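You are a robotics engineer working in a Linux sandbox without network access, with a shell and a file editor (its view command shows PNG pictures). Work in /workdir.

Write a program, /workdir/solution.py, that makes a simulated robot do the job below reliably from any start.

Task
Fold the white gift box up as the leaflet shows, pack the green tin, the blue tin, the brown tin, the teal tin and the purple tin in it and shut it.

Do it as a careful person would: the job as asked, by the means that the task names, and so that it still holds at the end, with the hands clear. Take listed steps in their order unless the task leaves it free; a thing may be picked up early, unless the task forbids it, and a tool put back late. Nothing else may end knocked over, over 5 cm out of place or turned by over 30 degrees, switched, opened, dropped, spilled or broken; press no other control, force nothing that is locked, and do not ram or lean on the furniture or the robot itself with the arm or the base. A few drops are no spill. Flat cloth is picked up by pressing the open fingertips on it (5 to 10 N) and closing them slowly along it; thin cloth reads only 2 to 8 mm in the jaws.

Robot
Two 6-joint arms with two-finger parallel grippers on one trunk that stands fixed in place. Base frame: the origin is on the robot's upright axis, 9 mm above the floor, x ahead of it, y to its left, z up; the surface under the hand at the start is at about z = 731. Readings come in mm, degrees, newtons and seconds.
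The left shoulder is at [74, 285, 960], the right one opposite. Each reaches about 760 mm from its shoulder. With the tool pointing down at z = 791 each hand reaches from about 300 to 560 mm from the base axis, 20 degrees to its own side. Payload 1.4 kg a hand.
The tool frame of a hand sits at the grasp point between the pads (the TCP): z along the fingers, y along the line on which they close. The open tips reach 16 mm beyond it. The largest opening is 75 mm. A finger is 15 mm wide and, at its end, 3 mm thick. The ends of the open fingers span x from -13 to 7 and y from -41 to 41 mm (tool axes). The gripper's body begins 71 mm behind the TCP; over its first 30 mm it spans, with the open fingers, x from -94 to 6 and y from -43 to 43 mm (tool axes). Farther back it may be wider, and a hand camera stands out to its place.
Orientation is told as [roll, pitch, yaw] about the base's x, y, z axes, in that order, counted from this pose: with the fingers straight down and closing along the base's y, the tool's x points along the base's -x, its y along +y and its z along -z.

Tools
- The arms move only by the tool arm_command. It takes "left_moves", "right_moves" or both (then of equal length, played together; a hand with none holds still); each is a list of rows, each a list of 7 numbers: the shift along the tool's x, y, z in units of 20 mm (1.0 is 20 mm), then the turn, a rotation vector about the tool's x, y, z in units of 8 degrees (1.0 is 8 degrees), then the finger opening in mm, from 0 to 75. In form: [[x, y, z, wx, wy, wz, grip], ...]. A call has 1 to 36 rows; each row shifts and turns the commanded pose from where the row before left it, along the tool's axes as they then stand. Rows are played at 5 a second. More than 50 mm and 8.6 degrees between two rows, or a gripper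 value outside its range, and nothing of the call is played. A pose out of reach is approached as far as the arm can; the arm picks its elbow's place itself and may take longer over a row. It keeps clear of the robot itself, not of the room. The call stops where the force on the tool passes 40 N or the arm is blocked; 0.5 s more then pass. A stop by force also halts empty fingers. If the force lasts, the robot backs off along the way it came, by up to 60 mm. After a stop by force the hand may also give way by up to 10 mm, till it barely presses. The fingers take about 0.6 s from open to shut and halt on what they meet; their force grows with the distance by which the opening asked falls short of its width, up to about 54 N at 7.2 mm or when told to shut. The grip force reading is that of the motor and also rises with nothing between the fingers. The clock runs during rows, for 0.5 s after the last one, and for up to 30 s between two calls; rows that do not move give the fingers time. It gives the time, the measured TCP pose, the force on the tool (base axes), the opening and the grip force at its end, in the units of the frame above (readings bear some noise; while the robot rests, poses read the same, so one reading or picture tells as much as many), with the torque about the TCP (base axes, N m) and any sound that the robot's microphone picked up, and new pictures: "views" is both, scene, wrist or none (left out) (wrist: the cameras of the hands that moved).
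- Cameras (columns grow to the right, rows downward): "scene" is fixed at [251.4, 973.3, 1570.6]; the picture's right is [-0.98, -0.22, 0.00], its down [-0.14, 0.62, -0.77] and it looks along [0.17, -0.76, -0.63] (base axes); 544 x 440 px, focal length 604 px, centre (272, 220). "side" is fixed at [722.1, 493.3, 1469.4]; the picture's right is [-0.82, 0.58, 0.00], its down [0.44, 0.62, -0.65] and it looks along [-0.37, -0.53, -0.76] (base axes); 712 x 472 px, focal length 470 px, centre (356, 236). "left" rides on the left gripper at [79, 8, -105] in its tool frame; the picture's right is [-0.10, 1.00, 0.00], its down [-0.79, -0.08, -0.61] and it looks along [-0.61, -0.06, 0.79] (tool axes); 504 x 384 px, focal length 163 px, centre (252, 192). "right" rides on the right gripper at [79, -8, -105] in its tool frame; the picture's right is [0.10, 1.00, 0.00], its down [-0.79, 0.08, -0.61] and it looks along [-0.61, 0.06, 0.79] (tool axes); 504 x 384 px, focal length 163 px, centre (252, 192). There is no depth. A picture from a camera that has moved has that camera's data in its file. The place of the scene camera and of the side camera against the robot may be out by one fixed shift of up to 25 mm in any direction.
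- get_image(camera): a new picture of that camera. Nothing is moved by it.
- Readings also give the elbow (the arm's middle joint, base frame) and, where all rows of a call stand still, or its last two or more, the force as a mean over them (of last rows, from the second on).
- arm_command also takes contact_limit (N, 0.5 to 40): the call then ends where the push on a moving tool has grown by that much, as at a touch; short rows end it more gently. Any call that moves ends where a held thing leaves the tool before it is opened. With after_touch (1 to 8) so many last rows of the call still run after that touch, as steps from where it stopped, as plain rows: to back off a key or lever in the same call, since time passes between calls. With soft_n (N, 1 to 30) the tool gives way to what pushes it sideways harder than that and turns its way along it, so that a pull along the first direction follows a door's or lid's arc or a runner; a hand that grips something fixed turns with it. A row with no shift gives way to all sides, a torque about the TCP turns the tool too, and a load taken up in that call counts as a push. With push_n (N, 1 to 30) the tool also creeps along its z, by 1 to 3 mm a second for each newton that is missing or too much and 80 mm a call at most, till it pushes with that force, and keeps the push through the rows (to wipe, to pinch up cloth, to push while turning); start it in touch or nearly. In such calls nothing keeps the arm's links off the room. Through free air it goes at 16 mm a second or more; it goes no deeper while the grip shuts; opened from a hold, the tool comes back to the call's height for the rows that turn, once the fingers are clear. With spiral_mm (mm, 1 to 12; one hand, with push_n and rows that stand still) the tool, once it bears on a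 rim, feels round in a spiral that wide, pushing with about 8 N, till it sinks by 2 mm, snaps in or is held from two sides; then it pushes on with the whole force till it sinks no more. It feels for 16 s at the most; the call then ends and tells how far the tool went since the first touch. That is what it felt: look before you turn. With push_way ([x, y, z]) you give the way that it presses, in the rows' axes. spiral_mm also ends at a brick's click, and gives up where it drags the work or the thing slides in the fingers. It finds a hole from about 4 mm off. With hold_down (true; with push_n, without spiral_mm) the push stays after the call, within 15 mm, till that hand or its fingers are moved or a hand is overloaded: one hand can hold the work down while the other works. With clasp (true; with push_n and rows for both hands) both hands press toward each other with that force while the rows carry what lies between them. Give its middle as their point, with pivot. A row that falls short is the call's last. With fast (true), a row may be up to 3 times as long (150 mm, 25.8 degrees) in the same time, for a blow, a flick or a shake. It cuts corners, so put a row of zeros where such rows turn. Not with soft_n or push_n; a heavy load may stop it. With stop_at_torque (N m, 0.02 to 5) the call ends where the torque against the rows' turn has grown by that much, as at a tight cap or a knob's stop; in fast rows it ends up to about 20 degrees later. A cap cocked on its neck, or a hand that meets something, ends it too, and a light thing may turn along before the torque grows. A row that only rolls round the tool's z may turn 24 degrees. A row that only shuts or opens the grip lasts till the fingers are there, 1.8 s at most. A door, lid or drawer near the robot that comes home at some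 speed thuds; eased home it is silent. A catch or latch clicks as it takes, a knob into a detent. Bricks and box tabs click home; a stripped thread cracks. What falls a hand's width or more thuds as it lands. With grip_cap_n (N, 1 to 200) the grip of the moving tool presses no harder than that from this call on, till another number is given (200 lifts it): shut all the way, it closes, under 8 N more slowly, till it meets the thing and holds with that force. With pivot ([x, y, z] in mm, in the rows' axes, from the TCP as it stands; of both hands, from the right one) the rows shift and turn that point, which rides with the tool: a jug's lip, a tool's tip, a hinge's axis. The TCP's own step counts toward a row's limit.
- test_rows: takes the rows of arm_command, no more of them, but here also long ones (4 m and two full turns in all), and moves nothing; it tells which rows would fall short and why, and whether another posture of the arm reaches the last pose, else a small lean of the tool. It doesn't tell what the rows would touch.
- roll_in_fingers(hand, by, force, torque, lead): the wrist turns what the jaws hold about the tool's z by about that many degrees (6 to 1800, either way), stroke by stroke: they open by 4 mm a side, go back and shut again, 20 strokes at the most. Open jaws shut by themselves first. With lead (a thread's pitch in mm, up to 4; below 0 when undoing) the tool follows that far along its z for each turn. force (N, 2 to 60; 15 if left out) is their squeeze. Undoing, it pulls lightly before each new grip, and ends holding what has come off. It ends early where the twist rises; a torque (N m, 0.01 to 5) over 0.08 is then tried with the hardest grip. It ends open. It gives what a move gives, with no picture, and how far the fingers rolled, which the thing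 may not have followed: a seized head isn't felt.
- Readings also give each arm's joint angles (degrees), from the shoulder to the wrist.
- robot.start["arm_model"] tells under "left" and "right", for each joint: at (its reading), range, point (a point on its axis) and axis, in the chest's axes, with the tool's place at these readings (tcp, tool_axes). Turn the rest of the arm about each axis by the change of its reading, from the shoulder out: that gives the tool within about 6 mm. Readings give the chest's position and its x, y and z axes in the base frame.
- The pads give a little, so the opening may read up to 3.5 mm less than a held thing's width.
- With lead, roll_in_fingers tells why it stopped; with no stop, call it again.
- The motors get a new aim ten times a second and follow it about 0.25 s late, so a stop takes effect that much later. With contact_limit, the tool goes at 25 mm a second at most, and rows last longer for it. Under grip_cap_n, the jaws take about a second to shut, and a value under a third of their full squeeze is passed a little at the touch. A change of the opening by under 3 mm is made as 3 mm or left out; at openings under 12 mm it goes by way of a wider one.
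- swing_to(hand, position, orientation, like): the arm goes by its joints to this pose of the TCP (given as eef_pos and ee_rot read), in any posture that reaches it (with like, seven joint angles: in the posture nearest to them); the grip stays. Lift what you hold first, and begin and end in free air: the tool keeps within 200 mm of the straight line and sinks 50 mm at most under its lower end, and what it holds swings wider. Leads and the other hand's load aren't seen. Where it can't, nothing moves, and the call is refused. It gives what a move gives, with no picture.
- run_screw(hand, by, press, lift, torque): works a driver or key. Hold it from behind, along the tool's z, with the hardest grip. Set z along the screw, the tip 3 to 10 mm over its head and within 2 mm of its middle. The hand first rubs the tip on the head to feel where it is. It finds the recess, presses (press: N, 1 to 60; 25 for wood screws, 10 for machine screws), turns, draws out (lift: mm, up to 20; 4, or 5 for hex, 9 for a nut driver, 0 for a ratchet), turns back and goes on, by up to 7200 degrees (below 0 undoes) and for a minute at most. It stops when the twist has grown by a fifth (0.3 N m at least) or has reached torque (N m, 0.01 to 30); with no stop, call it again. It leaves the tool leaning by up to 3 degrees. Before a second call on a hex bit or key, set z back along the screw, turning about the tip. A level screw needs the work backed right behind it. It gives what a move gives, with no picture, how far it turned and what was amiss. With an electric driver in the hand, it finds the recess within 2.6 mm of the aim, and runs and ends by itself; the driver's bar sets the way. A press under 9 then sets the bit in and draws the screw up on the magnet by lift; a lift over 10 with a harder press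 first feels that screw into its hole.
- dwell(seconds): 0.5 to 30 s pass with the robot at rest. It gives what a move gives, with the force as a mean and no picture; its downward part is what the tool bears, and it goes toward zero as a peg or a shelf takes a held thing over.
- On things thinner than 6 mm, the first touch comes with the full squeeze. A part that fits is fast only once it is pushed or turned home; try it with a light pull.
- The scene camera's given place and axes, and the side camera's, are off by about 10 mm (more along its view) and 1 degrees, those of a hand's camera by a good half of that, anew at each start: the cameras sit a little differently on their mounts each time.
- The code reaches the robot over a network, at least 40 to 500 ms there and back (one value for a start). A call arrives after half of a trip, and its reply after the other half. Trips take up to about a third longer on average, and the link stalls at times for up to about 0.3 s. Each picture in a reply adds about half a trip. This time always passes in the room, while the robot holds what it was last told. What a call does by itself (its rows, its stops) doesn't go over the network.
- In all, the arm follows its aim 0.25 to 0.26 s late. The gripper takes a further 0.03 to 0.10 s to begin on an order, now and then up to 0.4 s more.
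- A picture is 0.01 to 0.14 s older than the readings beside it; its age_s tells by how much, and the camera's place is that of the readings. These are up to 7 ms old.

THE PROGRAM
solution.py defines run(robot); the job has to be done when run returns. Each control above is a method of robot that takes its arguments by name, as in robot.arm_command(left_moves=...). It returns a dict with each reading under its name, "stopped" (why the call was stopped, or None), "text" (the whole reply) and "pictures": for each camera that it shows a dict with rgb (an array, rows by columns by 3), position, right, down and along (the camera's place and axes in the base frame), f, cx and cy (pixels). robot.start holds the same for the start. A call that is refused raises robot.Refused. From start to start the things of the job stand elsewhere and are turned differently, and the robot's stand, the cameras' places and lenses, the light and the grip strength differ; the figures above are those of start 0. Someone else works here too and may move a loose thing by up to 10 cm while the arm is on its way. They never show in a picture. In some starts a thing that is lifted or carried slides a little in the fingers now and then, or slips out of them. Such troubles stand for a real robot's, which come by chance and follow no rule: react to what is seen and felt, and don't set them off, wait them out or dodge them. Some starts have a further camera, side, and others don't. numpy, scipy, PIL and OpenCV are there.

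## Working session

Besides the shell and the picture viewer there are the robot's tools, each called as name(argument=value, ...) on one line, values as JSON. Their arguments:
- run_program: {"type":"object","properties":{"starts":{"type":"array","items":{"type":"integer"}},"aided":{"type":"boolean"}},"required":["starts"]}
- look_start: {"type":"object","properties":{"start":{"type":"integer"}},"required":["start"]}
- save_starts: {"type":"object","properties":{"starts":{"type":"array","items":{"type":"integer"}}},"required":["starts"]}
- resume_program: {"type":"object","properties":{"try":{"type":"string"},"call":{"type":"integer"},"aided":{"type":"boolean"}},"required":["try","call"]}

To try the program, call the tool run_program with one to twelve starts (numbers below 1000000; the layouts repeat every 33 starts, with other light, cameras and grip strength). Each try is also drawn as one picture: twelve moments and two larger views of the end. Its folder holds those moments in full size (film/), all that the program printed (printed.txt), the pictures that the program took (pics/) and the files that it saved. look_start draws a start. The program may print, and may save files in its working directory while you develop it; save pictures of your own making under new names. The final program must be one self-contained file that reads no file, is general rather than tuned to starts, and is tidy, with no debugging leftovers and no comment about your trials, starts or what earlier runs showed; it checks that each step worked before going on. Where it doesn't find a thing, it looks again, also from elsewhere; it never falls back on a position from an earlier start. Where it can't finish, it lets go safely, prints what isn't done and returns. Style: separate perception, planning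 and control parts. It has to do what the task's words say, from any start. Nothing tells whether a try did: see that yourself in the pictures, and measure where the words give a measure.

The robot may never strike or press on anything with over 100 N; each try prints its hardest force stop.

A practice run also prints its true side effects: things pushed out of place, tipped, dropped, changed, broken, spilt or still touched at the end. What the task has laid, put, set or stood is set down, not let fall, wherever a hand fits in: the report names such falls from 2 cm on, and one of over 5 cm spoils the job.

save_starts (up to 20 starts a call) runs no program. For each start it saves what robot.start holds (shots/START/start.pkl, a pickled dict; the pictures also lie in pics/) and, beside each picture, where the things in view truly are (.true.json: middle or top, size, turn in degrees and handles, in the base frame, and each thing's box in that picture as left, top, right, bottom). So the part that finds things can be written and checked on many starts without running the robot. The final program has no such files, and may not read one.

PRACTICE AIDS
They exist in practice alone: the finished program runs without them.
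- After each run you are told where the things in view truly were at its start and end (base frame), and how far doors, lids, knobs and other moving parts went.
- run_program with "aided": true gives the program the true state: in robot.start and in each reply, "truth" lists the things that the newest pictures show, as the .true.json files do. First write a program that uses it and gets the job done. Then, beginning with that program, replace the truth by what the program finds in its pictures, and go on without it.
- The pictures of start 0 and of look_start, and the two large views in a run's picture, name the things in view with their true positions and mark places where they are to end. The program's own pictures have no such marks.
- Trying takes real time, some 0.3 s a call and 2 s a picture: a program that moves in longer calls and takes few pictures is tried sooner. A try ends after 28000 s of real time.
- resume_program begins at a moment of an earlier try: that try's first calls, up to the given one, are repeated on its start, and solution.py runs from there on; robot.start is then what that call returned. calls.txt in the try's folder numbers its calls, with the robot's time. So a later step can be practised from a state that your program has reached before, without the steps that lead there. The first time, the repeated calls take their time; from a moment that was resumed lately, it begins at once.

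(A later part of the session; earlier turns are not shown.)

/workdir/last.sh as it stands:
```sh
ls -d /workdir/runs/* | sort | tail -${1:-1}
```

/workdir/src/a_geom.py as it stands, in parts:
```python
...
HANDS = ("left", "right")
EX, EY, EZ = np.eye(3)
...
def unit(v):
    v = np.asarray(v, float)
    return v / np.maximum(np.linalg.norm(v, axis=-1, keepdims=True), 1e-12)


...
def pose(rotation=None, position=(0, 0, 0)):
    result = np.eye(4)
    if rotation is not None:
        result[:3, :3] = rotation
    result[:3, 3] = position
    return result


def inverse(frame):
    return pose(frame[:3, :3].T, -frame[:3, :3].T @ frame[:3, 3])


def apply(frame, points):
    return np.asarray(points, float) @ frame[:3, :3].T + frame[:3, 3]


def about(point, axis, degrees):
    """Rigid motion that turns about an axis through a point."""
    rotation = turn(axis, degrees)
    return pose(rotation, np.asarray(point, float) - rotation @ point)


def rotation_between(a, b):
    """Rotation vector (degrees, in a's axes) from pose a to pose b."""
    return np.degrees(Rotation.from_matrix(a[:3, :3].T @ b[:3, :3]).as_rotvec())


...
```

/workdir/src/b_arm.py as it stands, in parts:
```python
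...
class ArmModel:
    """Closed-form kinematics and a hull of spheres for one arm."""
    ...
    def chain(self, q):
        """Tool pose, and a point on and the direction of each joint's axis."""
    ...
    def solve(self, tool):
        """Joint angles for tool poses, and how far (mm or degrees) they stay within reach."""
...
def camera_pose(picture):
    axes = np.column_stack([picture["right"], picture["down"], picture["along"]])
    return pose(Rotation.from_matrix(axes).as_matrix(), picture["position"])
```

run_program(starts=[0,5,13], aided=true)

```text
start 0: the program ran to its end; ended at 150 s after 83 calls; force stops 0; side effects: none; picture: runs/006_start0/film.png
truly, at the start (base frame, mm): white gift box middle [331.0, 12.0, 733.0], turned -9.0 degrees; tin middle [223.0, -230.0, 744.0], turned 140.0 degrees; white gift box inside top [331.0, 14.0, 734.0], turned -9.0 degrees; tin middle [330.0, -234.0, 744.0], turned 79.0 degrees; tin middle [407.0, -241.0, 744.0], turned -115.0 degrees; tin middle [578.0, -256.0, 744.0], turned -116.0 degrees; tin middle [471.0, -162.0, 744.0], turned -157.0 degrees; white gift box left side middle [219.0, 31.0, 733.0], turned to 0.0 degrees (shut 90.0, open 0.0); white gift box left back ear middle [239.0, 147.0, 733.0], turned to 0.0 degrees (shut 90.0, open 0.0); white gift box back wall middle [350.0, 129.0, 733.0], turned to -0.0 degrees (shut 90.0, open 0.0); white gift box left front ear middle [200.0, -88.0, 733.0], turned to 0.0 degrees (shut 90.0, open 0.0); white gift box front wall middle [312.0, -104.0, 733.0], turned to -0.0 degrees (shut 90.0, open 0.0); white gift box inner wall middle [304.0, -153.0, 733.0], turned to 0.0 degrees (shut 90.0, open 0.0); white gift box wall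 top middle [308.0, -129.0, 733.0], turned to 0.0 degrees (shut 90.0, open 0.0); driftwood stick middle [239.0, -388.0, 740.0], turned -104.0 degrees; white gift box right side middle [443.0, -6.0, 733.0], turned to 0.0 degrees (shut 90.0, open 0.0)
truly, at the end (base frame, mm): white gift box middle [331.0, 12.0, 733.0], turned -9.0 degrees; tin middle [223.0, -230.0, 744.0], turned 140.0 degrees; white gift box inside top [331.0, 14.0, 734.0], turned -9.0 degrees; tin middle [330.0, -234.0, 744.0], turned 79.0 degrees; tin middle [407.0, -241.0, 744.0], turned -115.0 degrees; tin middle [578.0, -256.0, 744.0], turned -116.0 degrees; tin middle [471.0, -162.0, 744.0], turned -157.0 degrees; driftwood stick middle [295.0, -414.0, 740.0], turned -103.0 degrees; driftwood stick middle [239.0, -388.0, 740.0], turned -104.0 degrees; driftwood stick middle [359.0, -400.0, 740.0], turned -99.0 degrees; white gift box lid flap middle [386.0, 348.0, 733.0], turned to 0.0 degrees (shut 90.0, open 0.0); driftwood stick middle [411.0, -445.0, 740.0], turned -107.0 degrees; white gift box left lid wing middle [267.0, 260.0, 733.0], turned to 0.0 degrees (shut 90.0, open 0.0); stone tree base middle [326.0, -603.0, 861.0], turned -101.0 degrees; white gift box lid middle [369.0, 241.0, 733.0], turned to 0.0 degrees (shut 90.0, open 0.0); driftwood stick middle [474.0, -437.0, 740.0], turned -100.0 degrees
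truly, parts that move: white gift box left side turns from 90 (shut) to 0 (open) degrees: 0 at the start, 0 to 0 on the way, 0 at the end; white gift box left back ear turns from 90 (shut) to 0 (open) degrees: 0 at the start, 0 to 0 on the way, 0 at the end; white gift box back wall turns from 90 (shut) to 0 (open) degrees: -0 at the start, -0 to -0 on the way, -0 at the end; white gift box left front ear turns from 90 (shut) to 0 (open) degrees: 0 at the start, 0 to 0 on the way, 0 at the end; white gift box front wall turns from 90 (shut) to 0 (open) degrees: -0 at the start, -0 to -0 on the way, -0 at the end; white gift box inner wall turns from 90 (shut) to 0 (open) degrees: 0 at the start, 0 to 0 on the way, 0 at the end; white gift box wall top turns from 90 (shut) to 0 (open) degrees: 0 at the start, 0 to 0 on the way, 0 at the end; white gift box right side turns from 90 (shut) to 0 (open) degrees: 0 at the start, 0 to 0 on the way, 0 at the end
                                                                                                                                                                                                                                                                                                                                                                                                                                                                                                                                                                                                                                                                                                                                                                                                                                                                                                                                                                                                                                                                                                                                                                                                                                                                                                                                                                                                                                                                                      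                                                                                                                                                                                                                                                                                                                                                                                                                                                                                                                                                                                                                                                                                                                                                                                                                                                                                                                                                                                                                                                                                                            .

start 5: the program ran to its end; ended at 147 s after 83 calls; force stops 0; side effects: none; picture: runs/006_start5/film.png
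truly, at the start (base frame, mm): white gift box middle [378.0, 47.0, 739.0], turned -2.0 degrees; tin middle [264.0, -175.0, 750.0], turned 125.0 degrees; white gift box inside top [378.0, 49.0, 740.0], turned -2.0 degrees; tin middle [385.0, -234.0, 750.0], turned 14.0 degrees; tin middle [685.0, -129.0, 750.0], turned 140.0 degrees; tin middle [490.0, -208.0, 750.0], turned -169.0 degrees; tin middle [610.0, -216.0, 750.0], turned -102.0 degrees; white gift box left side middle [265.0, 51.0, 739.0], turned to 0.0 degrees (shut 90.0, open 0.0); white gift box left front ear middle [262.0, -69.0, 739.0], turned to 0.0 degrees (shut 90.0, open 0.0); white gift box left back ear middle [269.0, 169.0, 739.0], turned to 0.0 degrees (shut 90.0, open 0.0); white gift box front wall middle [375.0, -71.0, 739.0], turned to -0.0 degrees (shut 90.0, open 0.0); white gift box inner wall middle [373.0, -120.0, 739.0], turned to 0.0 degrees (shut 90.0, open 0.0); white gift box wall top middle [374.0, -96.0, 739.0], turned to 0.0 degrees (shut 90.0, open 0.0); white gift box back wall middle [382.0, 166.0, 739.0], turned to -0.0 degrees (shut 90.0, open 0.0); white gift box right side middle [491.0, 44.0, 739.0], turned to 0.0 degrees (shut 90.0, open 0.0); driftwood stick middle [289.0, -392.0, 746.0], turned -97.0 degrees
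truly, at the end (base frame, mm): white gift box middle [378.0, 47.0, 739.0], turned -2.0 degrees; tin middle [264.0, -175.0, 750.0], turned 125.0 degrees; white gift box inside top [378.0, 49.0, 740.0], turned -2.0 degrees; tin middle [385.0, -234.0, 750.0], turned 14.0 degrees; tin middle [685.0, -129.0, 750.0], turned 140.0 degrees; tin middle [490.0, -208.0, 750.0], turned -169.0 degrees; tin middle [610.0, -216.0, 750.0], turned -102.0 degrees; driftwood stick middle [289.0, -392.0, 746.0], turned -97.0 degrees; driftwood stick middle [347.0, -411.0, 746.0], turned -96.0 degrees; white gift box left lid wing middle [282.0, 285.0, 739.0], turned to 0.0 degrees (shut 90.0, open 0.0); driftwood stick middle [409.0, -390.0, 746.0], turned -92.0 degrees; white gift box lid flap middle [389.0, 387.0, 739.0], turned to 0.0 degrees (shut 90.0, open 0.0); white gift box lid middle [386.0, 278.0, 739.0], turned to 0.0 degrees (shut 90.0, open 0.0); driftwood stick middle [467.0, -428.0, 746.0], turned -100.0 degrees; drag knob middle [327.0, 603.0, 747.0], turned -94.0 degrees; stone tree base middle [401.0, -595.0, 867.0], turned -94.0 degrees
truly, parts that move: white gift box left side turns from 90 (shut) to 0 (open) degrees: 0 at the start, 0 to 0 on the way, 0 at the end; white gift box left front ear turns from 90 (shut) to 0 (open) degrees: 0 at the start, 0 to 0 on the way, 0 at the end; white gift box left back ear turns from 90 (shut) to 0 (open) degrees: 0 at the start, 0 to 0 on the way, 0 at the end; white gift box front wall turns from 90 (shut) to 0 (open) degrees: -0 at the start, -0 to -0 on the way, -0 at the end; white gift box inner wall turns from 90 (shut) to 0 (open) degrees: 0 at the start, 0 to 0 on the way, 0 at the end; white gift box wall top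 turns from 90 (shut) to 0 (open) degrees: 0 at the start, 0 to 0 on the way, 0 at the end; white gift box back wall turns from 90 (shut) to 0 (open) degrees: -0 at the start, -0 to -0 on the way, -0 at the end; white gift box right side turns from 90 (shut) to 0 (open) degrees: 0 at the start, 0 to 0 on the way, 0 at the end
                                                                                                                                                                                                                                                                                                                                                                                                                                                                                                                                                                                                                                                                                                                                                                                                                                                                                                                                                                                                                                                                                                                                                                                                                                                                                                                                                                                                                                                                                                                                                                                                                                                                                                                                                                                                                                                                                                                                                                                                                                                                                                                                                        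                                                                                                                                                                                                                                                                                                                                                                                                                                          .

start 13: the program ran to its end; ended at 146 s after 83 calls; force stops 0; side effects: none; picture: runs/006_start13/film.png
truly, at the start (base frame, mm): white gift box middle [396.0, 85.0, 740.0], turned 10.0 degrees; tin middle [497.0, -228.0, 751.0], turned 92.0 degrees; white gift box inside top [396.0, 87.0, 741.0], turned 10.0 degrees; tin middle [368.0, -167.0, 751.0], turned 95.0 degrees; tin middle [617.0, -100.0, 751.0], turned 101.0 degrees; tin middle [593.0, -221.0, 751.0], turned 12.0 degrees; tin middle [479.0, -140.0, 751.0], turned -96.0 degrees; white gift box left side middle [285.0, 66.0, 740.0], turned to 0.0 degrees (shut 90.0, open 0.0); driftwood stick middle [373.0, -360.0, 747.0], turned -100.0 degrees; white gift box left front ear middle [305.0, -52.0, 740.0], turned to 0.0 degrees (shut 90.0, open 0.0); driftwood stick middle [309.0, -372.0, 747.0], turned -104.0 degrees; white gift box left back ear middle [265.0, 182.0, 740.0], turned to 0.0 degrees (shut 90.0, open 0.0); driftwood stick middle [253.0, -344.0, 747.0], turned -105.0 degrees; driftwood stick middle [424.0, -407.0, 747.0], turned -108.0 degrees; driftwood stick middle [487.0, -401.0, 747.0], turned -101.0 degrees; white gift box front wall middle [416.0, -31.0, 740.0], turned to -0.0 degrees (shut 90.0, open 0.0)
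truly, at the end (base frame, mm): white gift box middle [396.0, 85.0, 740.0], turned 10.0 degrees; tin middle [497.0, -228.0, 751.0], turned 92.0 degrees; white gift box inside top [396.0, 87.0, 741.0], turned 10.0 degrees; tin middle [368.0, -167.0, 751.0], turned 95.0 degrees; tin middle [617.0, -100.0, 751.0], turned 101.0 degrees; tin middle [593.0, -221.0, 751.0], turned 12.0 degrees; tin middle [479.0, -140.0, 751.0], turned -96.0 degrees; driftwood stick middle [309.0, -372.0, 747.0], turned -104.0 degrees; driftwood stick middle [253.0, -344.0, 747.0], turned -105.0 degrees; white gift box lid flap middle [339.0, 420.0, 740.0], turned to 0.0 degrees (shut 90.0, open 0.0); white gift box left lid wing middle [255.0, 299.0, 740.0], turned to 0.0 degrees (shut 90.0, open 0.0); driftwood stick middle [373.0, -360.0, 747.0], turned -100.0 degrees; white gift box lid middle [357.0, 313.0, 740.0], turned to 0.0 degrees (shut 90.0, open 0.0); driftwood stick middle [424.0, -407.0, 747.0], turned -108.0 degrees; stone tree base middle [334.0, -562.0, 868.0], turned -102.0 degrees; white gift box right lid wing middle [459.0, 334.0, 740.0], turned to 0.0 degrees (shut 90.0, open 0.0)
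truly, parts that move: white gift box left side turns from 90 (shut) to 0 (open) degrees: 0 at the start, 0 to 0 on the way, 0 at the end; white gift box left front ear turns from 90 (shut) to 0 (open) degrees: 0 at the start, 0 to 0 on the way, 0 at the end; white gift box left back ear turns from 90 (shut) to 0 (open) degrees: 0 at the start, 0 to 0 on the way, 0 at the end; white gift box front wall turns from 90 (shut) to 0 (open) degrees: -0 at the start, -0 to -0 on the way, -0 at the end; white gift box lid flap turns from 90 (shut) to 0 (open) degrees: 0 at the start, 0 to 0 on the way, 0 at the end; white gift box left lid wing turns from 90 (shut) to 0 (open) degrees: 0 at the start, 0 to 0 on the way, 0 at the end; white gift box lid turns from 90 (shut) to 0 (open) degrees: 0 at the start, 0 to 0 on the way, 0 at the end; white gift box right lid wing turns from 90 (shut) to 0 (open) degrees: 0 at the start, 0 to 0 on the way, 0 at the end
                                                                                                                                                                                                                                                                                                                                                                                                                                                                                                                                                                                                                                                                                                                                                                                                                                                                                                                                                                                                                                                                                                                                                                                                                                                                                                                                                                                                                                                                                         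                                                                                                                                                                                                                                                                                                                                                                                                                                                                                                                                                                                                                                                                                                                                                                                                                                                                                                                                                                                                                                                                                                         .
```

```bash
cd /workdir; for R in $(./last.sh 3); do ls -la $R/*.pkl; grep '!!' $R/printed.txt; tail -2 $R/printed.txt | cut -c1-200; done
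```

```text
-rw-r--r-- 1 agent agent 26342500 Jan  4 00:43 /workdir/runs/006_start0/cal.pkl
83 park t=149.5 | r cmd[ 270. -400.  930.] at[ 272.8 -399.7  924.9] F[-2.6  1.8 -1. ] g0.0 ([331.0, 12.0, 733.0], -9.0, 0) {}
                                                                                                                                                                                                        
-rw-r--r-- 1 agent agent 26342373 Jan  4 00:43 /workdir/runs/006_start13/cal.pkl
83 park t=145.7 | r cmd[ 270. -400.  930.] at[ 269.8 -399.   928.4] F[-1.7  1.1 -1.4] g0.0 ([396.0, 85.0, 740.0], 10.0, 0) {}
                                                                                                                                                                                                        
-rw-r--r-- 1 agent agent 26342915 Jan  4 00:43 /workdir/runs/006_start5/cal.pkl
   !! ["right hand out of reach, approached as far as the arm can: row 2 (row 2: the arm would meet the robot's body; short by 23.0 mm and 2.0 degrees)"]
83 park t=146.6 | r cmd[ 270. -400.  930.] at[ 282.8 -396.8  932.3] F[-0.7  0.6 -2.7] g0.0 ([378.0, 47.0, 739.0], -2.0, 0) {}
                                                                                                                                                                                                        
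```

```bash
cd /workdir; mkdir -p data; for s in 0 5 13; do mv runs/006_start$s/cal.pkl data/cal$s.pkl; done
cat > src/c_box.py <<'E'

# ---------------------------------------------------------------------------
# Box model.  Box axes: origin on the bench under the middle of the floor,
# y from the front wall toward the lid, z up.
# ---------------------------------------------------------------------------

CARD = 3.0
HALF_WIDTH, HALF_DEPTH, WALL = 91.5, 96.5, 43.0
EAR_HINGE, LID_HINGE, FLAP_HINGE, WING_HINGE = 93.3, 139.5, 322.7, 87.7


class Panel:
    """A stiff piece of the blank. Its outline runs anticlockwise as it lies flat;
    the last edge (last corner to first) is the crease that joins it to its parent."""

    def __init__(self, parent, outline, free_edges):
        self.parent = parent
        self.outline = np.array([(x, y, CARD / 2) for x, y in outline])
        self.free_edges = free_edges
        self.hinge = (self.outline[0] + self.outline[-1]) / 2
        self.axis = unit(self.outline[0] - self.outline[-1])

    def mirrored(self, parent):
        last = len(self.outline) - 2
        return Panel(parent, [(-x, y) for x, y, _ in self.outline[::-1]], [last - i for i in self.free_edges])


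def both_halves(half):
    return half + [(-x, y) for x, y in half[::-1]]


def cut_blank():
    side = Panel("floor", [(91.5, -93.3), (135, -93.3), (135, 93.3), (91.5, 93.3)], [1])
    front_ear = Panel("side+", [(93.5, -93.3), (93.5, -150), (123, -150), (133.5, -135), (133.5, -93.3)], [0, 1, 2, 3])
    back_ear = Panel("side+", [(133.5, 93.3), (133.5, 130), (123, 144), (93.5, 144), (93.5, 93.3)], [0, 1, 2, 3])
    wing = Panel("lid", [(87.7, 143), (103, 153), (116, 167), (123, 183), (123, 304), (87.7, 319)], [0, 1, 2, 3, 4])
    return {
        "floor": Panel(None, both_halves([(91.5, -96.5), (91.5, 96.5)]), []),
        "side+": side, "side-": side.mirrored("floor"),
        "front ear+": front_ear, "front ear-": front_ear.mirrored("side-"),
        "back ear+": back_ear, "back ear-": back_ear.mirrored("side-"),
        "front": Panel("floor", both_halves([(-91, -96.5), (-91, -139.5)]), [0, 2]),
        "rim": Panel("front", both_halves([(-89, -139.5), (-89, -146.3)]), [0, 2]),
        "inner": Panel("rim", both_halves([(-89, -146.3), (-89, -187), (-68, -187), (-68, -190), (-33, -190),
                                           (-33, -187)]), [0, 1, 3, 5, 7, 9, 10]),
        "back": Panel("floor", both_halves([(90, 96.5), (90, 139.5)]), [0, 2]),
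        "lid": Panel("back", both_halves([(87.7, 139.5), (87.7, 322.7)]), []),
        "wing+": wing, "wing-": wing.mirrored("lid"),
        "flap": Panel("lid", both_halves([(83, 322.7), (71, 358)]), [0, 1, 2]),
    }


PANELS = cut_blank()
CREASES = [name for name in PANELS if name != "floor"]
SLOTS = [(-69, -32, -92, -88), (32, 69, -92, -88)]


def panel_frames(angles):
    """Where each panel of the flat blank has gone, given the crease angles."""
    frames = {"floor": np.eye(4)}
    for name in CREASES:
        panel = PANELS[name]
        frames[name] = frames[panel.parent] @ about(panel.hinge, panel.axis, angles.get(name, 0.0))
    return frames

E
cat > /tmp/g.py <<'E'
import pickle,sys
for f in ('a_geom','b_arm','c_box'): exec(open(f'/workdir/src/{f}.py').read())
np.set_printoptions(suppress=True,precision=2,linewidth=200)
P=[];N=[];ID=[]
for n,p in PANELS.items():
    for i in p.free_edges:
        a,b=p.outline[i],p.outline[i+1];L=np.linalg.norm(b-a);k=max(1,int(L/4))
        if ('front ear' in n or n in('front','back','rim')or 'back ear' in n) and abs(a[0])<95 and abs(b[0])<95: continue
        for t in (np.arange(k)+.5)/k: P.append(a+t*(b-a));N.append(np.cross(unit(b-a),EZ));ID.append((n,i))
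for x0,x1,y0,y1 in SLOTS:
    for x in np.arange(x0+4,x1-2,4):
        P+= [(x,y0,1.5),(x,y1,1.5)];N+=[EY,-EY];ID+=[('s',0),('s',1)]
P=np.array(P);N=np.array(N)
def proj(pic,X):
    z=np.maximum(X[...,2],1e-3); return np.stack([pic['cx']+pic['f']*X[...,0]/z,pic['cy']+pic['f']*X[...,1]/z],-1)-.5
def handmask(pic,M,gap):
    m=np.zeros(pic['rgb'].shape[:2],np.uint8);Ci=inverse(M.camera)
    f=np.array([(8,0,17),(-8,0,17),(8,3,17),(12,0,-60),(12,24,-60),(-85,0,-55),(-85,24,-55),(-85,24,-70)])+(0,gap/2,0)
    b=np.array([(x,y,z) for x in(8,-94) for y in(-48,48) for z in(-58,-85)]+[(-15,y,-150) for y in(-30,30)])
    for s in (f,f*(1,-1,1),b): cv2.fillConvexPoly(m,cv2.convexHull(proj(pic,apply(Ci,s)).astype(np.int32)),1)
    return cv2.dilate(m,np.ones((25,25),np.uint8))
def fit(pic,C,mask,Ws=(30,22,14,8,5,3,3,3)):
    I=pic['rgb'].astype('f')@np.float32([.6,.4,0]); I=cv2.GaussianBlur(I,(0,0),.7)
    for W in Ws:
        v=C[:3,3]-P;X=P+np.where((v*N).sum(1)>0,-1.5,1.5)[:,None]*EZ
        Ci=inverse(C);Xc=apply(Ci,X);uv=proj(pic,Xc)
        t=unit(proj(pic,apply(Ci,X+.2*np.cross(EZ,N)))-uv);n=np.c_[t[:,1],-t[:,0]]
        n*=np.sign(((proj(pic,apply(Ci,X+.2*N))-uv)*n).sum(1))[:,None]
        ok=(Xc[:,2]>15)&(uv[:,0]>3)&(uv[:,0]<I.shape[1]-4)&(uv[:,1]>3)&(uv[:,1]<I.shape[0]-4)
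        ok[ok]&=mask[uv[ok,1].astype(int),uv[ok,0].astype(int)]==0
        uv,n,Xc=uv[ok],n[ok],Xc[ok]
        s=np.arange(-W-2,W+3);S=(uv[:,None]+s[None,:,None]*n[:,None]).astype('f')
        pr=cv2.remap(I,S[...,0],S[...,1],cv2.INTER_LINEAR,borderMode=cv2.BORDER_REPLICATE)
        g=pr[:,:-2]-pr[:,2:];k=np.argmax(g[:,1:-1]*np.exp(-.5*(s[2:-2]/W)**2),1)+1;i=np.arange(len(k))
        a,b,c=g[i,k-1],g[i,k],g[i,k+1];r=s[k+1]+np.clip(.5*(a-c)/(a-2*b+c-1e-6),-1,1)
        Jp=pic['f']/Xc[:,2:]*np.c_[n,-(n*Xc[:,:2]).sum(1)/Xc[:,2]]
        J=np.c_[-Jp,-np.cross(Xc,Jp)*np.pi/180];dx=np.zeros(6)
        for it in range(5):
            w=(b>10)/(1+((r-J@dx)/(W/6))**2)**2 if it else (b>10)*1.
            H=J.T@(J*w[:,None])+np.diag([.05]*3+[.3]*3)*W;dx=np.linalg.solve(H,J.T@(w*r))
        C=C@pose(Rotation.from_rotvec(np.radians(dx[3:])).as_matrix(),dx[:3])
    return C,np.mean((abs(r)<1)&(b>10)),uv,H,(np.where(ok)[0],r,b,Xc)
if __name__=='__main__':
  out={}
  for s in (0,5,13):
    D=pickle.load(open(f'/workdir/data/cal{s}.pkl','rb'));M={h:ArmModel(h,D['start']) for h in HANDS}
    out[s]=[];ims=[]
    for d in D['data']:
        h=d['hand'];pic=d['reply']['pictures'][h];C0=inverse(d['B'])@camera_pose(pic)
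        m=handmask(pic,M[h],d['reply'][h+'_finger_gap'])
        C,q,uv,H,_=fit(pic,C0,m)
        out[s].append((C,q,H,m))
        if s==0: print(h,len(uv),round(q,2),C[:3,3]-C0[:3,3],C0[:3,:3]@rotation_between(C0,C))
    print(s,np.round([o[1] for o in out[s]],2))
  pickle.dump(out,open('/workdir/data/fit.pkl','wb'))
E
python3 /tmp/g.py
cat > /tmp/h.py <<'E'
exec(open('/tmp/g.py').read().split("if __name__")[0])
out=pickle.load(open('/workdir/data/fit.pkl','rb'))
K=4
xs,ys=np.meshgrid(np.arange(0,150,1/K),np.arange(370,-200,-1/K))
acc=0;wt=0
for s in out:
    D=pickle.load(open(f'/workdir/data/cal{s}.pkl','rb'))
    for d,(C,q,H,m) in zip(D['data'],out[s]):
        if q<.6: continue
        pic=d['reply']['pictures'][d['hand']];I=pic['rgb'].astype('f')@np.float32([.6,.4,0])
        for sg in(1,-1):
            X=np.stack([sg*xs,ys,3+0*xs],-1);Xc=apply(inverse(C),X);uv=proj(pic,Xc).astype('f')
            im=cv2.remap(I,uv[...,0],uv[...,1],cv2.INTER_CUBIC);ok=cv2.remap(1-m,uv[...,0],uv[...,1],cv2.INTER_NEAREST)*(Xc[...,2]>20)
            w=ok*(C[2,3]/np.linalg.norm(X-C[:3,3],axis=-1))**16*(100/np.maximum(Xc[...,2],20))**4
            sel=(ok>0)&(xs<80)&(ys<300)&(ys>-170)
            if sel.sum()<100: continue
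            acc=acc+w*im/np.median(im[sel]);wt=wt+w
A=np.clip(acc/wt*210,0,255).astype(np.uint8);I=cv2.cvtColor(A,cv2.COLOR_GRAY2BGR)
for p in PANELS.values():
    for x,y,_ in p.outline: cv2.circle(I,(int(x*K),int((370-y)*K)),2,(0,0,255),-1)
for x0,x1,y0,y1 in SLOTS:
    for x in(x0,x1):
        for y in(y0,y1): cv2.circle(I,(int(x*K),int((370-y)*K)),2,(0,0,255),-1)
cv2.imwrite('/workdir/v/m.png',np.vstack([np.hstack([I[:500],I[640:1140]]),np.hstack([I[1780:2280],I[1280:1780]])]))
E
python3 /tmp/h.py
```

```text
left 119 0.93 [-9.02  4.89  4.47] [ 1.12 -0.08  0.84]
left 172 0.78 [-2.82 10.81  2.9 ] [ 0.8  -0.2   0.63]
left 120 0.98 [-1.97  3.75  0.99] [0.75 1.83 0.69]
left 229 0.84 [-11.12 -11.29   1.99] [ 0.34 -0.45  0.64]
left 305 0.9 [-5.01 -7.1   8.18] [ 0.42 -0.44  0.48]
left 285 0.88 [ -9.44 -10.44   3.49] [ 0.34 -0.55  0.79]
left 105 0.94 [-7.82 -2.92 -0.77] [-0.54 -1.05  0.06]
left 173 0.89 [-6.3   2.36  3.44] [0.96 0.7  0.53]
left 172 0.91 [-0.64 -9.77 -0.81] [ 0.78 -0.21  0.82]
left 122 0.7 [-11.06  -8.96  -0.45] [ 0.18 -0.63  0.4 ]
left 201 0.85 [-1.38 -6.27  5.79] [ 0.69 -0.19  0.89]
left 284 0.9 [ 7.57 -5.78  2.81] [ 0.69 -0.22  0.78]
left 169 0.86 [ -7.3  -11.49   2.83] [ 0.34 -0.17  0.54]
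left 162 0.81 [-3.72 14.76  2.98] [ 0.28 -0.79  1.32]
left 116 0.97 [-14.13  -1.99   0.56] [-0.1  -1.21 -0.11]
left 138 0.85 [ 5.73 -4.16  9.14] [0.37 0.37 0.24]
left 248 0.86 [ -0.07 -11.39   3.14] [ 0.71 -0.23  0.9 ]
left 97 0.91 [-4.64  2.47  2.79] [0.86 0.98 0.42]
left 314 0.84 [-7.34 -9.5   4.62] [ 0.77 -0.43  0.54]
left 142 0.92 [-1.86 -7.39  1.99] [ 0.94 -0.6   0.64]
right 144 0.89 [-8.58 10.15  0.78] [ 1.14 -4.11 -0.89]
right 200 0.84 [-9.63 12.76 -6.93] [ 0.49 -5.25 -1.13]
right 178 0.73 [-5.24 11.54 -0.44] [ 0.47 -5.33  1.62]
right 161 0.84 [ 3.2  10.17  0.47] [ 0.13 -3.33 -2.24]
right 187 0.78 [-5.54 11.47 -4.35] [ 0.93 -5.76 -0.77]
right 155 0.9 [-7.75  7.57  3.97] [ 1.99 -2.31 -1.73]
right 145 0.93 [-11.8    6.89   4.05] [ 2.48 -3.64 -1.54]
right 125 0.94 [-8.23 10.16 -7.45] [-0.39 -4.93 -1.28]
right 180 0.89 [-11.22  11.64  -3.84] [ 1.58 -4.76 -0.71]
right 155 0.9 [-12.57  10.96  -2.22] [ 2.66 -4.46 -0.8 ]
right 247 0.87 [-10.63  10.47   6.81] [ 0.46 -4.69 -0.42]
right 157 0.89 [-11.53  11.16 -10.56] [ 2.42 -5.08  1.25]
right 142 0.88 [-1.24 13.18 -4.56] [ 0.27 -3.94 -0.1 ]
right 170 0.83 [-9.5   9.21  4.56] [ 0.24 -4.1  -0.69]
right 127 0.73 [-3.84  8.09  1.77] [ 0.84 -4.37 -0.28]
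right 116 0.83 [-9.56 10.92 -5.62] [ 0.43 -5.3  -0.32]
right 226 0.87 [-11.33   7.03  10.78] [ 1.16 -4.45 -1.12]
right 163 0.9 [ -7.79   8.52 -10.74] [ 0.72 -5.96  0.4 ]
right 103 0.84 [-1.11  8.6  -5.25] [ 1.36 -2.05 -0.78]
right 111 0.91 [ 1.6   7.79 -3.63] [-0.43 -5.27 -0.82]
0 [0.93 0.78 0.98 0.84 0.9  0.88 0.94 0.89 0.91 0.7  0.85 0.9  0.86 0.81 0.97 0.85 0.86 0.91 0.84 0.92 0.89 0.84 0.73 0.84 0.78 0.9  0.93 0.94 0.89 0.9  0.87 0.89 0.88 0.83 0.73 0.83 0.87 0.9  0.84
 0.91]
5 [0.93 0.89 0.89 0.78 0.92 0.84 0.89 0.87 0.81 0.78 0.87 0.92 0.84 0.94 0.86 0.85 0.83 0.67 0.88 0.87 0.9  0.9  0.84 0.89 0.88 0.85 0.99 0.78 0.82 0.85 0.81 0.86 1.   0.99 0.9  0.89 0.89 0.77 0.91
 0.86]
13 [0.84 0.86 0.98 0.86 0.84 0.79 0.62 0.8  0.89 0.67 0.68 0.71 0.87 0.92 0.74 0.93 0.76 0.91 0.71 0.66 0.7  0.83 0.79 0.67 0.76 0.81 0.64 0.91 0.7  0.95 0.89 0.65 0.91 0.86 0.87 0.79 0.66 0.93 0.7
 0.84]
```

View /workdir/v/m.png

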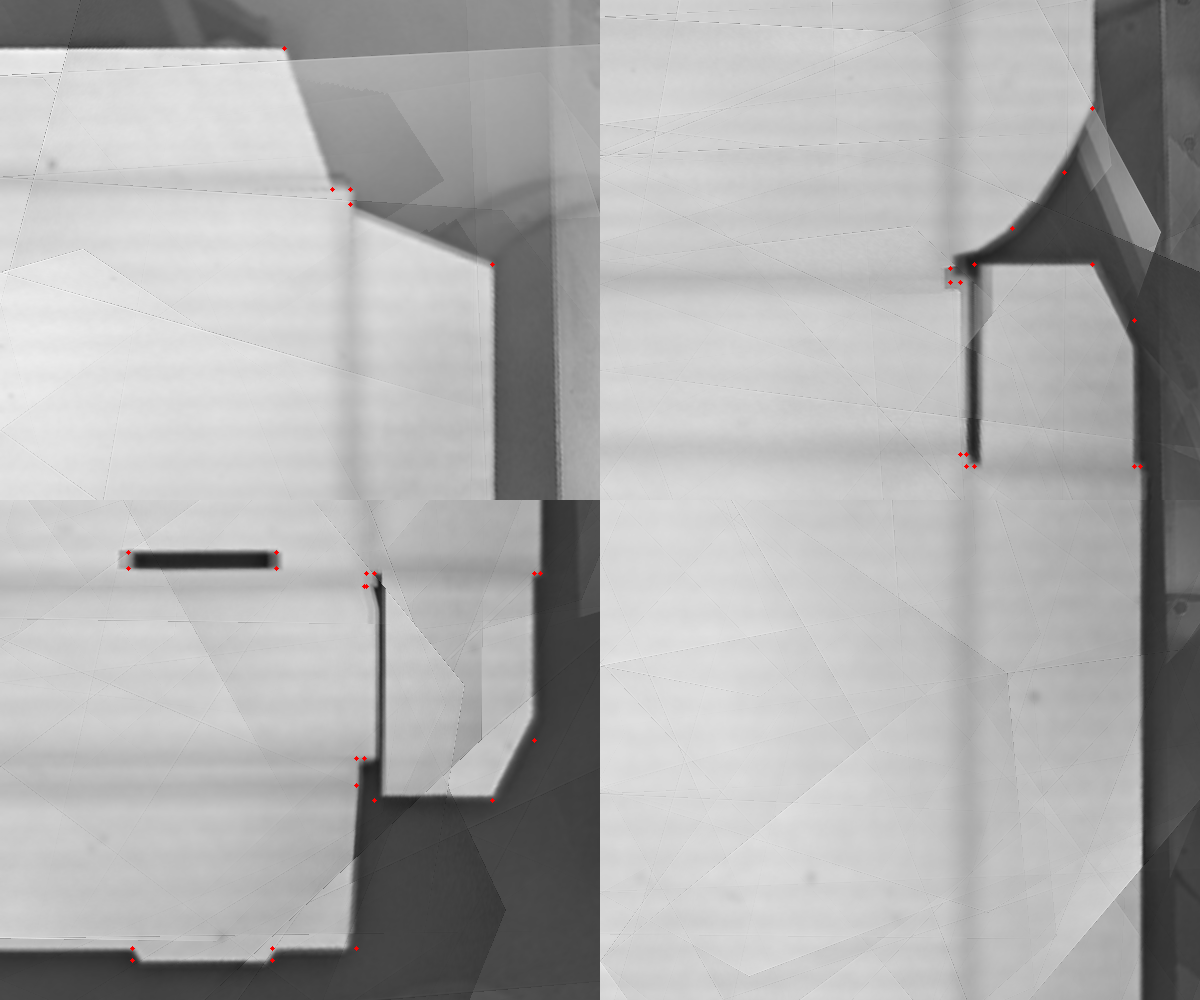

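```bash
cd /workdir; python3 - <<'E'
s=open('src/c_box.py').read()
s=s.replace("[(93.5, -93.3), (93.5, -150), (123, -150), (133.5, -135), (133.5, -93.3)]","[(95.7, -93.3), (95.7, -149.3), (123, -149.3), (133.4, -129.5), (133.4, -93.3)]")
s=s.replace("[(133.5, 93.3), (133.5, 130), (123, 144), (93.5, 144), (93.5, 93.3)]","[(133.4, 93.3), (133.4, 124), (123.3, 144), (95.7, 144), (95.7, 93.3)]")
s=s.replace("[(87.7, 143), (103, 153), (116, 167), (123, 183), (123, 304), (87.7, 319)]","[(87.7, 145), (102, 152), (115, 166), (123.3, 183), (123.3, 304), (87.7, 319)]")
s=s.replace("(-91, -96.5), (-91, -139.5)","(-93, -96.5), (-93, -139.5)").replace("(-89, -139.5), (-89, -146.3)","(-89.5, -139.5), (-89.5, -146.3)")
s=s.replace("(-89, -146.3), (-89, -187), (-68, -187), (-68, -190), (-33, -190)","(-89.5, -146.3), (-87.3, -187), (-68, -187), (-66, -190.3), (-35, -190.3)")
s=s.replace("(90, 96.5), (90, 139.5)","(91.5, 96.5), (91.5, 139.5)").replace("[(-69, -32, -92, -88), (32, 69, -92, -88)]","[(-69.5, -31, -92, -87.8), (31, 69.5, -92, -87.8)]")
open('src/c_box.py','w').write(s)
E
python3 /tmp/g.py | tail -2
cat > /tmp/i.py <<'E'
exec(open('/tmp/g.py').read().split("if __name__")[0])
from scipy.optimize import least_squares
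out=pickle.load(open('/workdir/data/fit.pkl','rb'))
def tw(x): return pose(Rotation.from_rotvec(np.radians(x[3:])).as_matrix(),x[:3])
def grav(M,q):
    T,p,a=M.chain(q)
    ms=[(1.4,(p[1]+p[2])/2,1),(1.0,(p[2]+p[3])/2,2),(.47,p[4]-45*a[4],3),(.4,apply(T,[-44,0,-160]),4),(.65,apply(T,[-40,0,-90]),5)]
    return np.array([sum(a[j]@np.cross(c-p[j],[0,0,-9.81*m])/1000 for m,c,l in ms if l>=j) for j in range(6)])
for s in out:
    D=pickle.load(open(f'/workdir/data/cal{s}.pkl','rb'))
    for h in HANDS:
        M=ArmModel(h,D['start'])
        V=[(d,o) for d,o in zip(D['data'],out[s]) if d['hand']==h]
        Q=[M.solve(camera_pose(d['reply']['pictures'][h])@inverse(M.camera))[0] for d,o in V]
        G=[grav(M,q) for q in Q]
        E=[M.solve(d['cmd'])[0]-np.array(d['reply'][h+'_joint angles'])[M.JOINTS] for d,o in V]
        for mode in range(3):
            def res(x,raw=False):
                r=[]
                for (d,o),q,g in zip(V,Q,G):
                    B=d['B']@tw([x[12],x[13],x[14],0,0,x[15]])
                    T=M.chain(q+x[:6]+x[16:22]*g+x[22:28]*np.tanh(g/.05))[0]
                    Tm=B@o[0]@inverse(M.camera@tw(x[6:12]))
                    r.append(np.r_[Tm[:3,3]-T[:3,3],rotation_between(T,Tm)])
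                if raw: return np.array(r)
                sg=np.r_[[3]*6,[5]*3,[.6]*3,.4,.4,.4,.3,[1 if mode>0 else 1e-3]*6,[1 if mode>1 else 1e-3]*6]
                return np.r_[(np.array(r)/[1,1,1,.3,.3,.3]).ravel(),x/sg]
            x=least_squares(res,np.zeros(28),loss='soft_l1',max_nfev=8).x
            r=res(x,True)
            print(s,h,mode,'rms',np.sqrt((r**2).mean(0)),'off',x[:6],'cam',x[6:12],*(('k',x[17:21],'bl',x[23:28]) if mode else ()))
        print('   cmd-read mean',np.mean(E,0),'std',np.std(E,0),'meanG',np.mean(G,0))
E
python3 /tmp/i.py
```

```text
13 [0.79 0.8  0.98 0.86 0.84 0.72 0.65 0.75 0.94 0.72 0.74 0.77 0.91 0.82 0.82 0.97 0.8  0.86 0.72 0.64 0.73 0.82 0.9  0.72 0.8  0.82 0.74 0.89 0.72 0.95 0.87 0.7  0.85 0.74 0.85 0.89 0.62 0.94 0.79
 0.71]
0 left 0 rms [1.3  1.54 1.15 0.33 0.58 0.17] off [-0.1   0.29 -0.09  0.09  0.49 -0.2 ] cam [-8.79 -1.07 -6.42 -0.31  0.   -0.12]
0 left 1 rms [1.34 1.45 1.06 0.28 0.43 0.18] off [-0.04 -1.04  0.21  0.61  0.54 -0.41] cam [-9.04 -2.56 -4.23 -0.18  0.12 -0.36] k [ 0.1  -0.08  0.79  0.76] bl [-0.  0.  0.  0. -0.]
0 left 2 rms [1.45 1.85 0.99 0.29 0.42 0.18] off [-0.19 -0.96  0.27  0.71  0.58  2.4 ] cam [-3.33 -3.4  -3.84 -0.15 -1.68  1.81] k [ 0.12 -0.07  0.6  -0.02] bl [-0.6   0.13  0.08  0.21 -0.17]
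   cmd-read mean [-0.19  0.21 -0.01 -0.21 -0.01 -0.24] std [0.3  0.47 0.52 0.41 0.37 0.39] meanG [ 0.    7.59  4.23 -0.03  0.03  0.  ]
0 right 0 rms [2.14 1.92 2.14 0.77 0.38 0.26] off [ 2.24 -0.35  1.15 -3.78  3.91  0.98] cam [ 0.47  1.98  0.42 -0.48 -0.23 -0.14]
0 right 1 rms [2.41 1.36 2.01 0.88 0.58 0.32] off [ 2.01 -0.73 -0.12 -2.56  3.24  0.82] cam [ 0.46  0.2   0.22 -0.83 -0.57 -0.63] k [ 0.06  0.08 -0.1   0.02] bl [-0.  0. -0.  0.  0.]
0 right 2 rms [2.45 1.44 2.05 0.86 0.58 0.3 ] off [ 1.99 -0.5  -0.05 -2.44  3.25  0.82] cam [ 0.46  0.2   0.22 -0.83 -0.53 -0.61] k [0.08 0.09 0.15 0.05] bl [-0.48 -0.05 -0.28  0.01  0.33]
   cmd-read mean [ 0.06  0.08 -0.23  0.27 -0.07  0.16] std [0.24 0.58 0.62 0.52 0.32 0.43] meanG [ 0.    9.95  4.84  0.52 -0.    0.  ]
5 left 0 rms [1.54 1.23 1.24 0.46 0.44 0.31] off [ 0.62 -0.29  1.12 -2.23  1.55  1.23] cam [-2.37  1.74 -2.21 -0.34 -0.34 -0.23]
5 left 1 rms [1.36 1.   1.28 0.38 0.44 0.31] off [ 0.7  -0.76  0.38 -2.27  1.63  1.22] cam [-2.02  1.57 -1.85 -0.36 -0.4  -0.29] k [ 0.03  0.23  0.12 -0.3 ] bl [-0.  0. -0.  0. -0.]
5 left 2 rms [1.16 0.93 1.28 0.38 0.42 0.32] off [ 0.69 -0.73  0.31 -2.25  1.57  1.18] cam [-2.02  1.46 -1.91 -0.31 -0.39 -0.27] k [ 0.04  0.23  0.57 -1.28] bl [-0.08  0.03 -0.2   0.22 -0.58]
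   cmd-read mean [ 0.15  0.21 -0.57  0.48 -0.   -0.03] std [0.36 0.56 0.68 0.52 0.35 0.54] meanG [ 0.    8.24  3.99 -0.12  0.01  0.  ]
5 right 0 rms [0.77 0.78 1.92 0.49 0.33 0.28] off [ 0.33  0.18  0.81 -1.23  1.03  1.01] cam [ 0.8   0.62 -2.88 -0.26  0.41  0.36]
5 right 1 rms [0.87 0.66 1.77 0.42 0.3  0.27] off [ 0.35 -1.21  0.66 -1.17  1.08  1.1 ] cam [ 0.55 -0.43 -1.4  -0.27  0.45  0.39] k [0.09 0.06 0.32 1.  ] bl [-0.  0.  0.  0.  0.]
5 right 2 rms [0.9  0.68 1.74 0.41 0.29 0.26] off [ 0.35 -1.06  0.87 -1.18  1.13  1.09] cam [ 0.63 -0.48 -1.31 -0.27  0.48  0.41] k [0.09 0.   0.2  0.1 ] bl [-0.11  0.09  0.12  0.19  0.03]
   cmd-read mean [ 1.15 -0.46  4.41 -2.62  0.05  0.81] std [0.49 1.31 2.99 1.62 0.51 0.57] meanG [ 0.   10.89  5.16  0.46 -0.01 -0.  ]
13 left 0 rms [1.79 2.45 2.17 0.62 0.94 0.33] off [-1.19  0.37  1.17  1.53 -2.35  1.4 ] cam [-1.93  0.13  2.7   0.38 -0.41 -0.38]
13 left 1 rms [4.87 5.11 4.45 0.96 1.3  0.52] off [-0.94  0.25 -0.14  0.44 -0.99  0.74] cam [-0.12  0.11  0.06  0.17 -0.45 -0.94] k [0.14 0.05 0.04 0.05] bl [ 0. -0. -0.  0. -0.]
13 left 2 rms [3.68 4.46 3.33 0.58 0.82 0.38] off [-1.49  0.74 -0.6   1.4  -1.79  1.09] cam [-0.42  0.37  0.24  0.39 -0.72 -0.79] k [ 0.05  0.12  0.43 -0.  ] bl [ 0.71 -0.58 -0.1   0.06 -0.16]
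   cmd-read mean [-0.12  0.34 -0.35  0.23 -0.12 -0.11] std [0.18 0.37 0.43 0.34 0.34 0.22] meanG [ 0.    8.15  4.14 -0.15 -0.07  0.  ]
13 right 0 rms [1.4  1.99 1.82 0.33 0.29 0.24] off [ 0.43 -0.87  1.14 -0.37  1.45  1.21] cam [ 0.09  0.5  -4.26 -0.14 -0.49  0.19]
13 right 1 rms [3.   2.71 2.84 0.75 0.72 0.26] off [-0.09 -0.1   0.03  0.03  0.38  0.37] cam [ 0.01 -0.02 -0.09 -0.07 -0.41  0.11] k [-0.11  0.24  0.12  0.01] bl [-0. -0.  0.  0.  0.]
13 right 2 rms [2.92 2.6  2.74 0.76 0.73 0.27] off [-0.09 -0.1   0.03  0.02  0.37  0.36] cam [ 0.01 -0.02 -0.09 -0.06 -0.41  0.11] k [-0.1   0.22  0.11  0.01] bl [-0.1   0.03  0.1   0.06  0.01]
   cmd-read mean [ 0.05  0.12 -0.17  0.22  0.1   0.11] std [0.15 0.47 0.51 0.42 0.26 0.33] meanG [ 0.   10.8   5.25  0.54 -0.03  0.  ]
```

```bash
cd /workdir; cat > /tmp/j.py <<'E'
exec(open('/tmp/g.py').read().split("if __name__")[0])
from scipy.optimize import least_squares
def tw(x): return pose(Rotation.from_rotvec(np.radians(x[3:])).as_matrix(),x[:3])
cam0={(0,'left'):[-8.9,-1.5,-5.4,-.25,0,-.2],(0,'right'):[.47,1.98,.42,-.48,-.23,-.14],(5,'left'):[-2.2,1.7,-2,-.34,-.37,-.25],(5,'right'):[.7,.2,-2.2,-.26,.43,.37],(13,'left'):[-1.93,.13,2.7,.38,-.41,-.38],(13,'right'):[.09,.5,-4.26,-.14,-.49,.19]}
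rows=[]
for s in (0,5,13):
    D=pickle.load(open(f'/workdir/data/cal{s}.pkl','rb'))
    for h in HANDS:
        M=ArmModel(h,D['start']);row=[]
        Ci=inverse(M.camera@tw(np.array(cam0[s,h])))
        for g,sd in ((75,-1),(75,1),(30,-1),(30,1),(0,1)):
            V=[d['reply']['pictures'][h] for d in D['data'] if d['hand']==h and abs(d['reply'][h+'_finger_gap']-g)<2]
            I=np.percentile([v['rgb'] for v in V],70,axis=0).astype(np.uint8)
            c=proj(V[0],apply(Ci,[0,sd*g/2,8])).astype(int);K=6
            J=cv2.resize(I[c[1]-15:c[1]+25,c[0]-22:c[0]+22],None,fx=K,fy=K,interpolation=cv2.INTER_CUBIC)
            J=(255*(J/255.)**.7).astype(np.uint8)
            for p in [(6,0,16),(6,2,16),(-4,0,16),(7,3.5,6),(-13,0,6),(8,7,-10),(-25,0,-10)]:
                u=(proj(V[0],apply(Ci,[p[0],sd*(g/2+p[1]),p[2]]))-c+[22.5,15.5])*K
                cv2.circle(J,tuple(int(x) for x in u),2,(255,0,0),-1)
            row.append(J)
        rows.append(np.hstack(row))
cv2.imwrite('/workdir/v/m.png',np.vstack(rows)[...,::-1])
E
python3 /tmp/j.py
```

```text
(no output)
```

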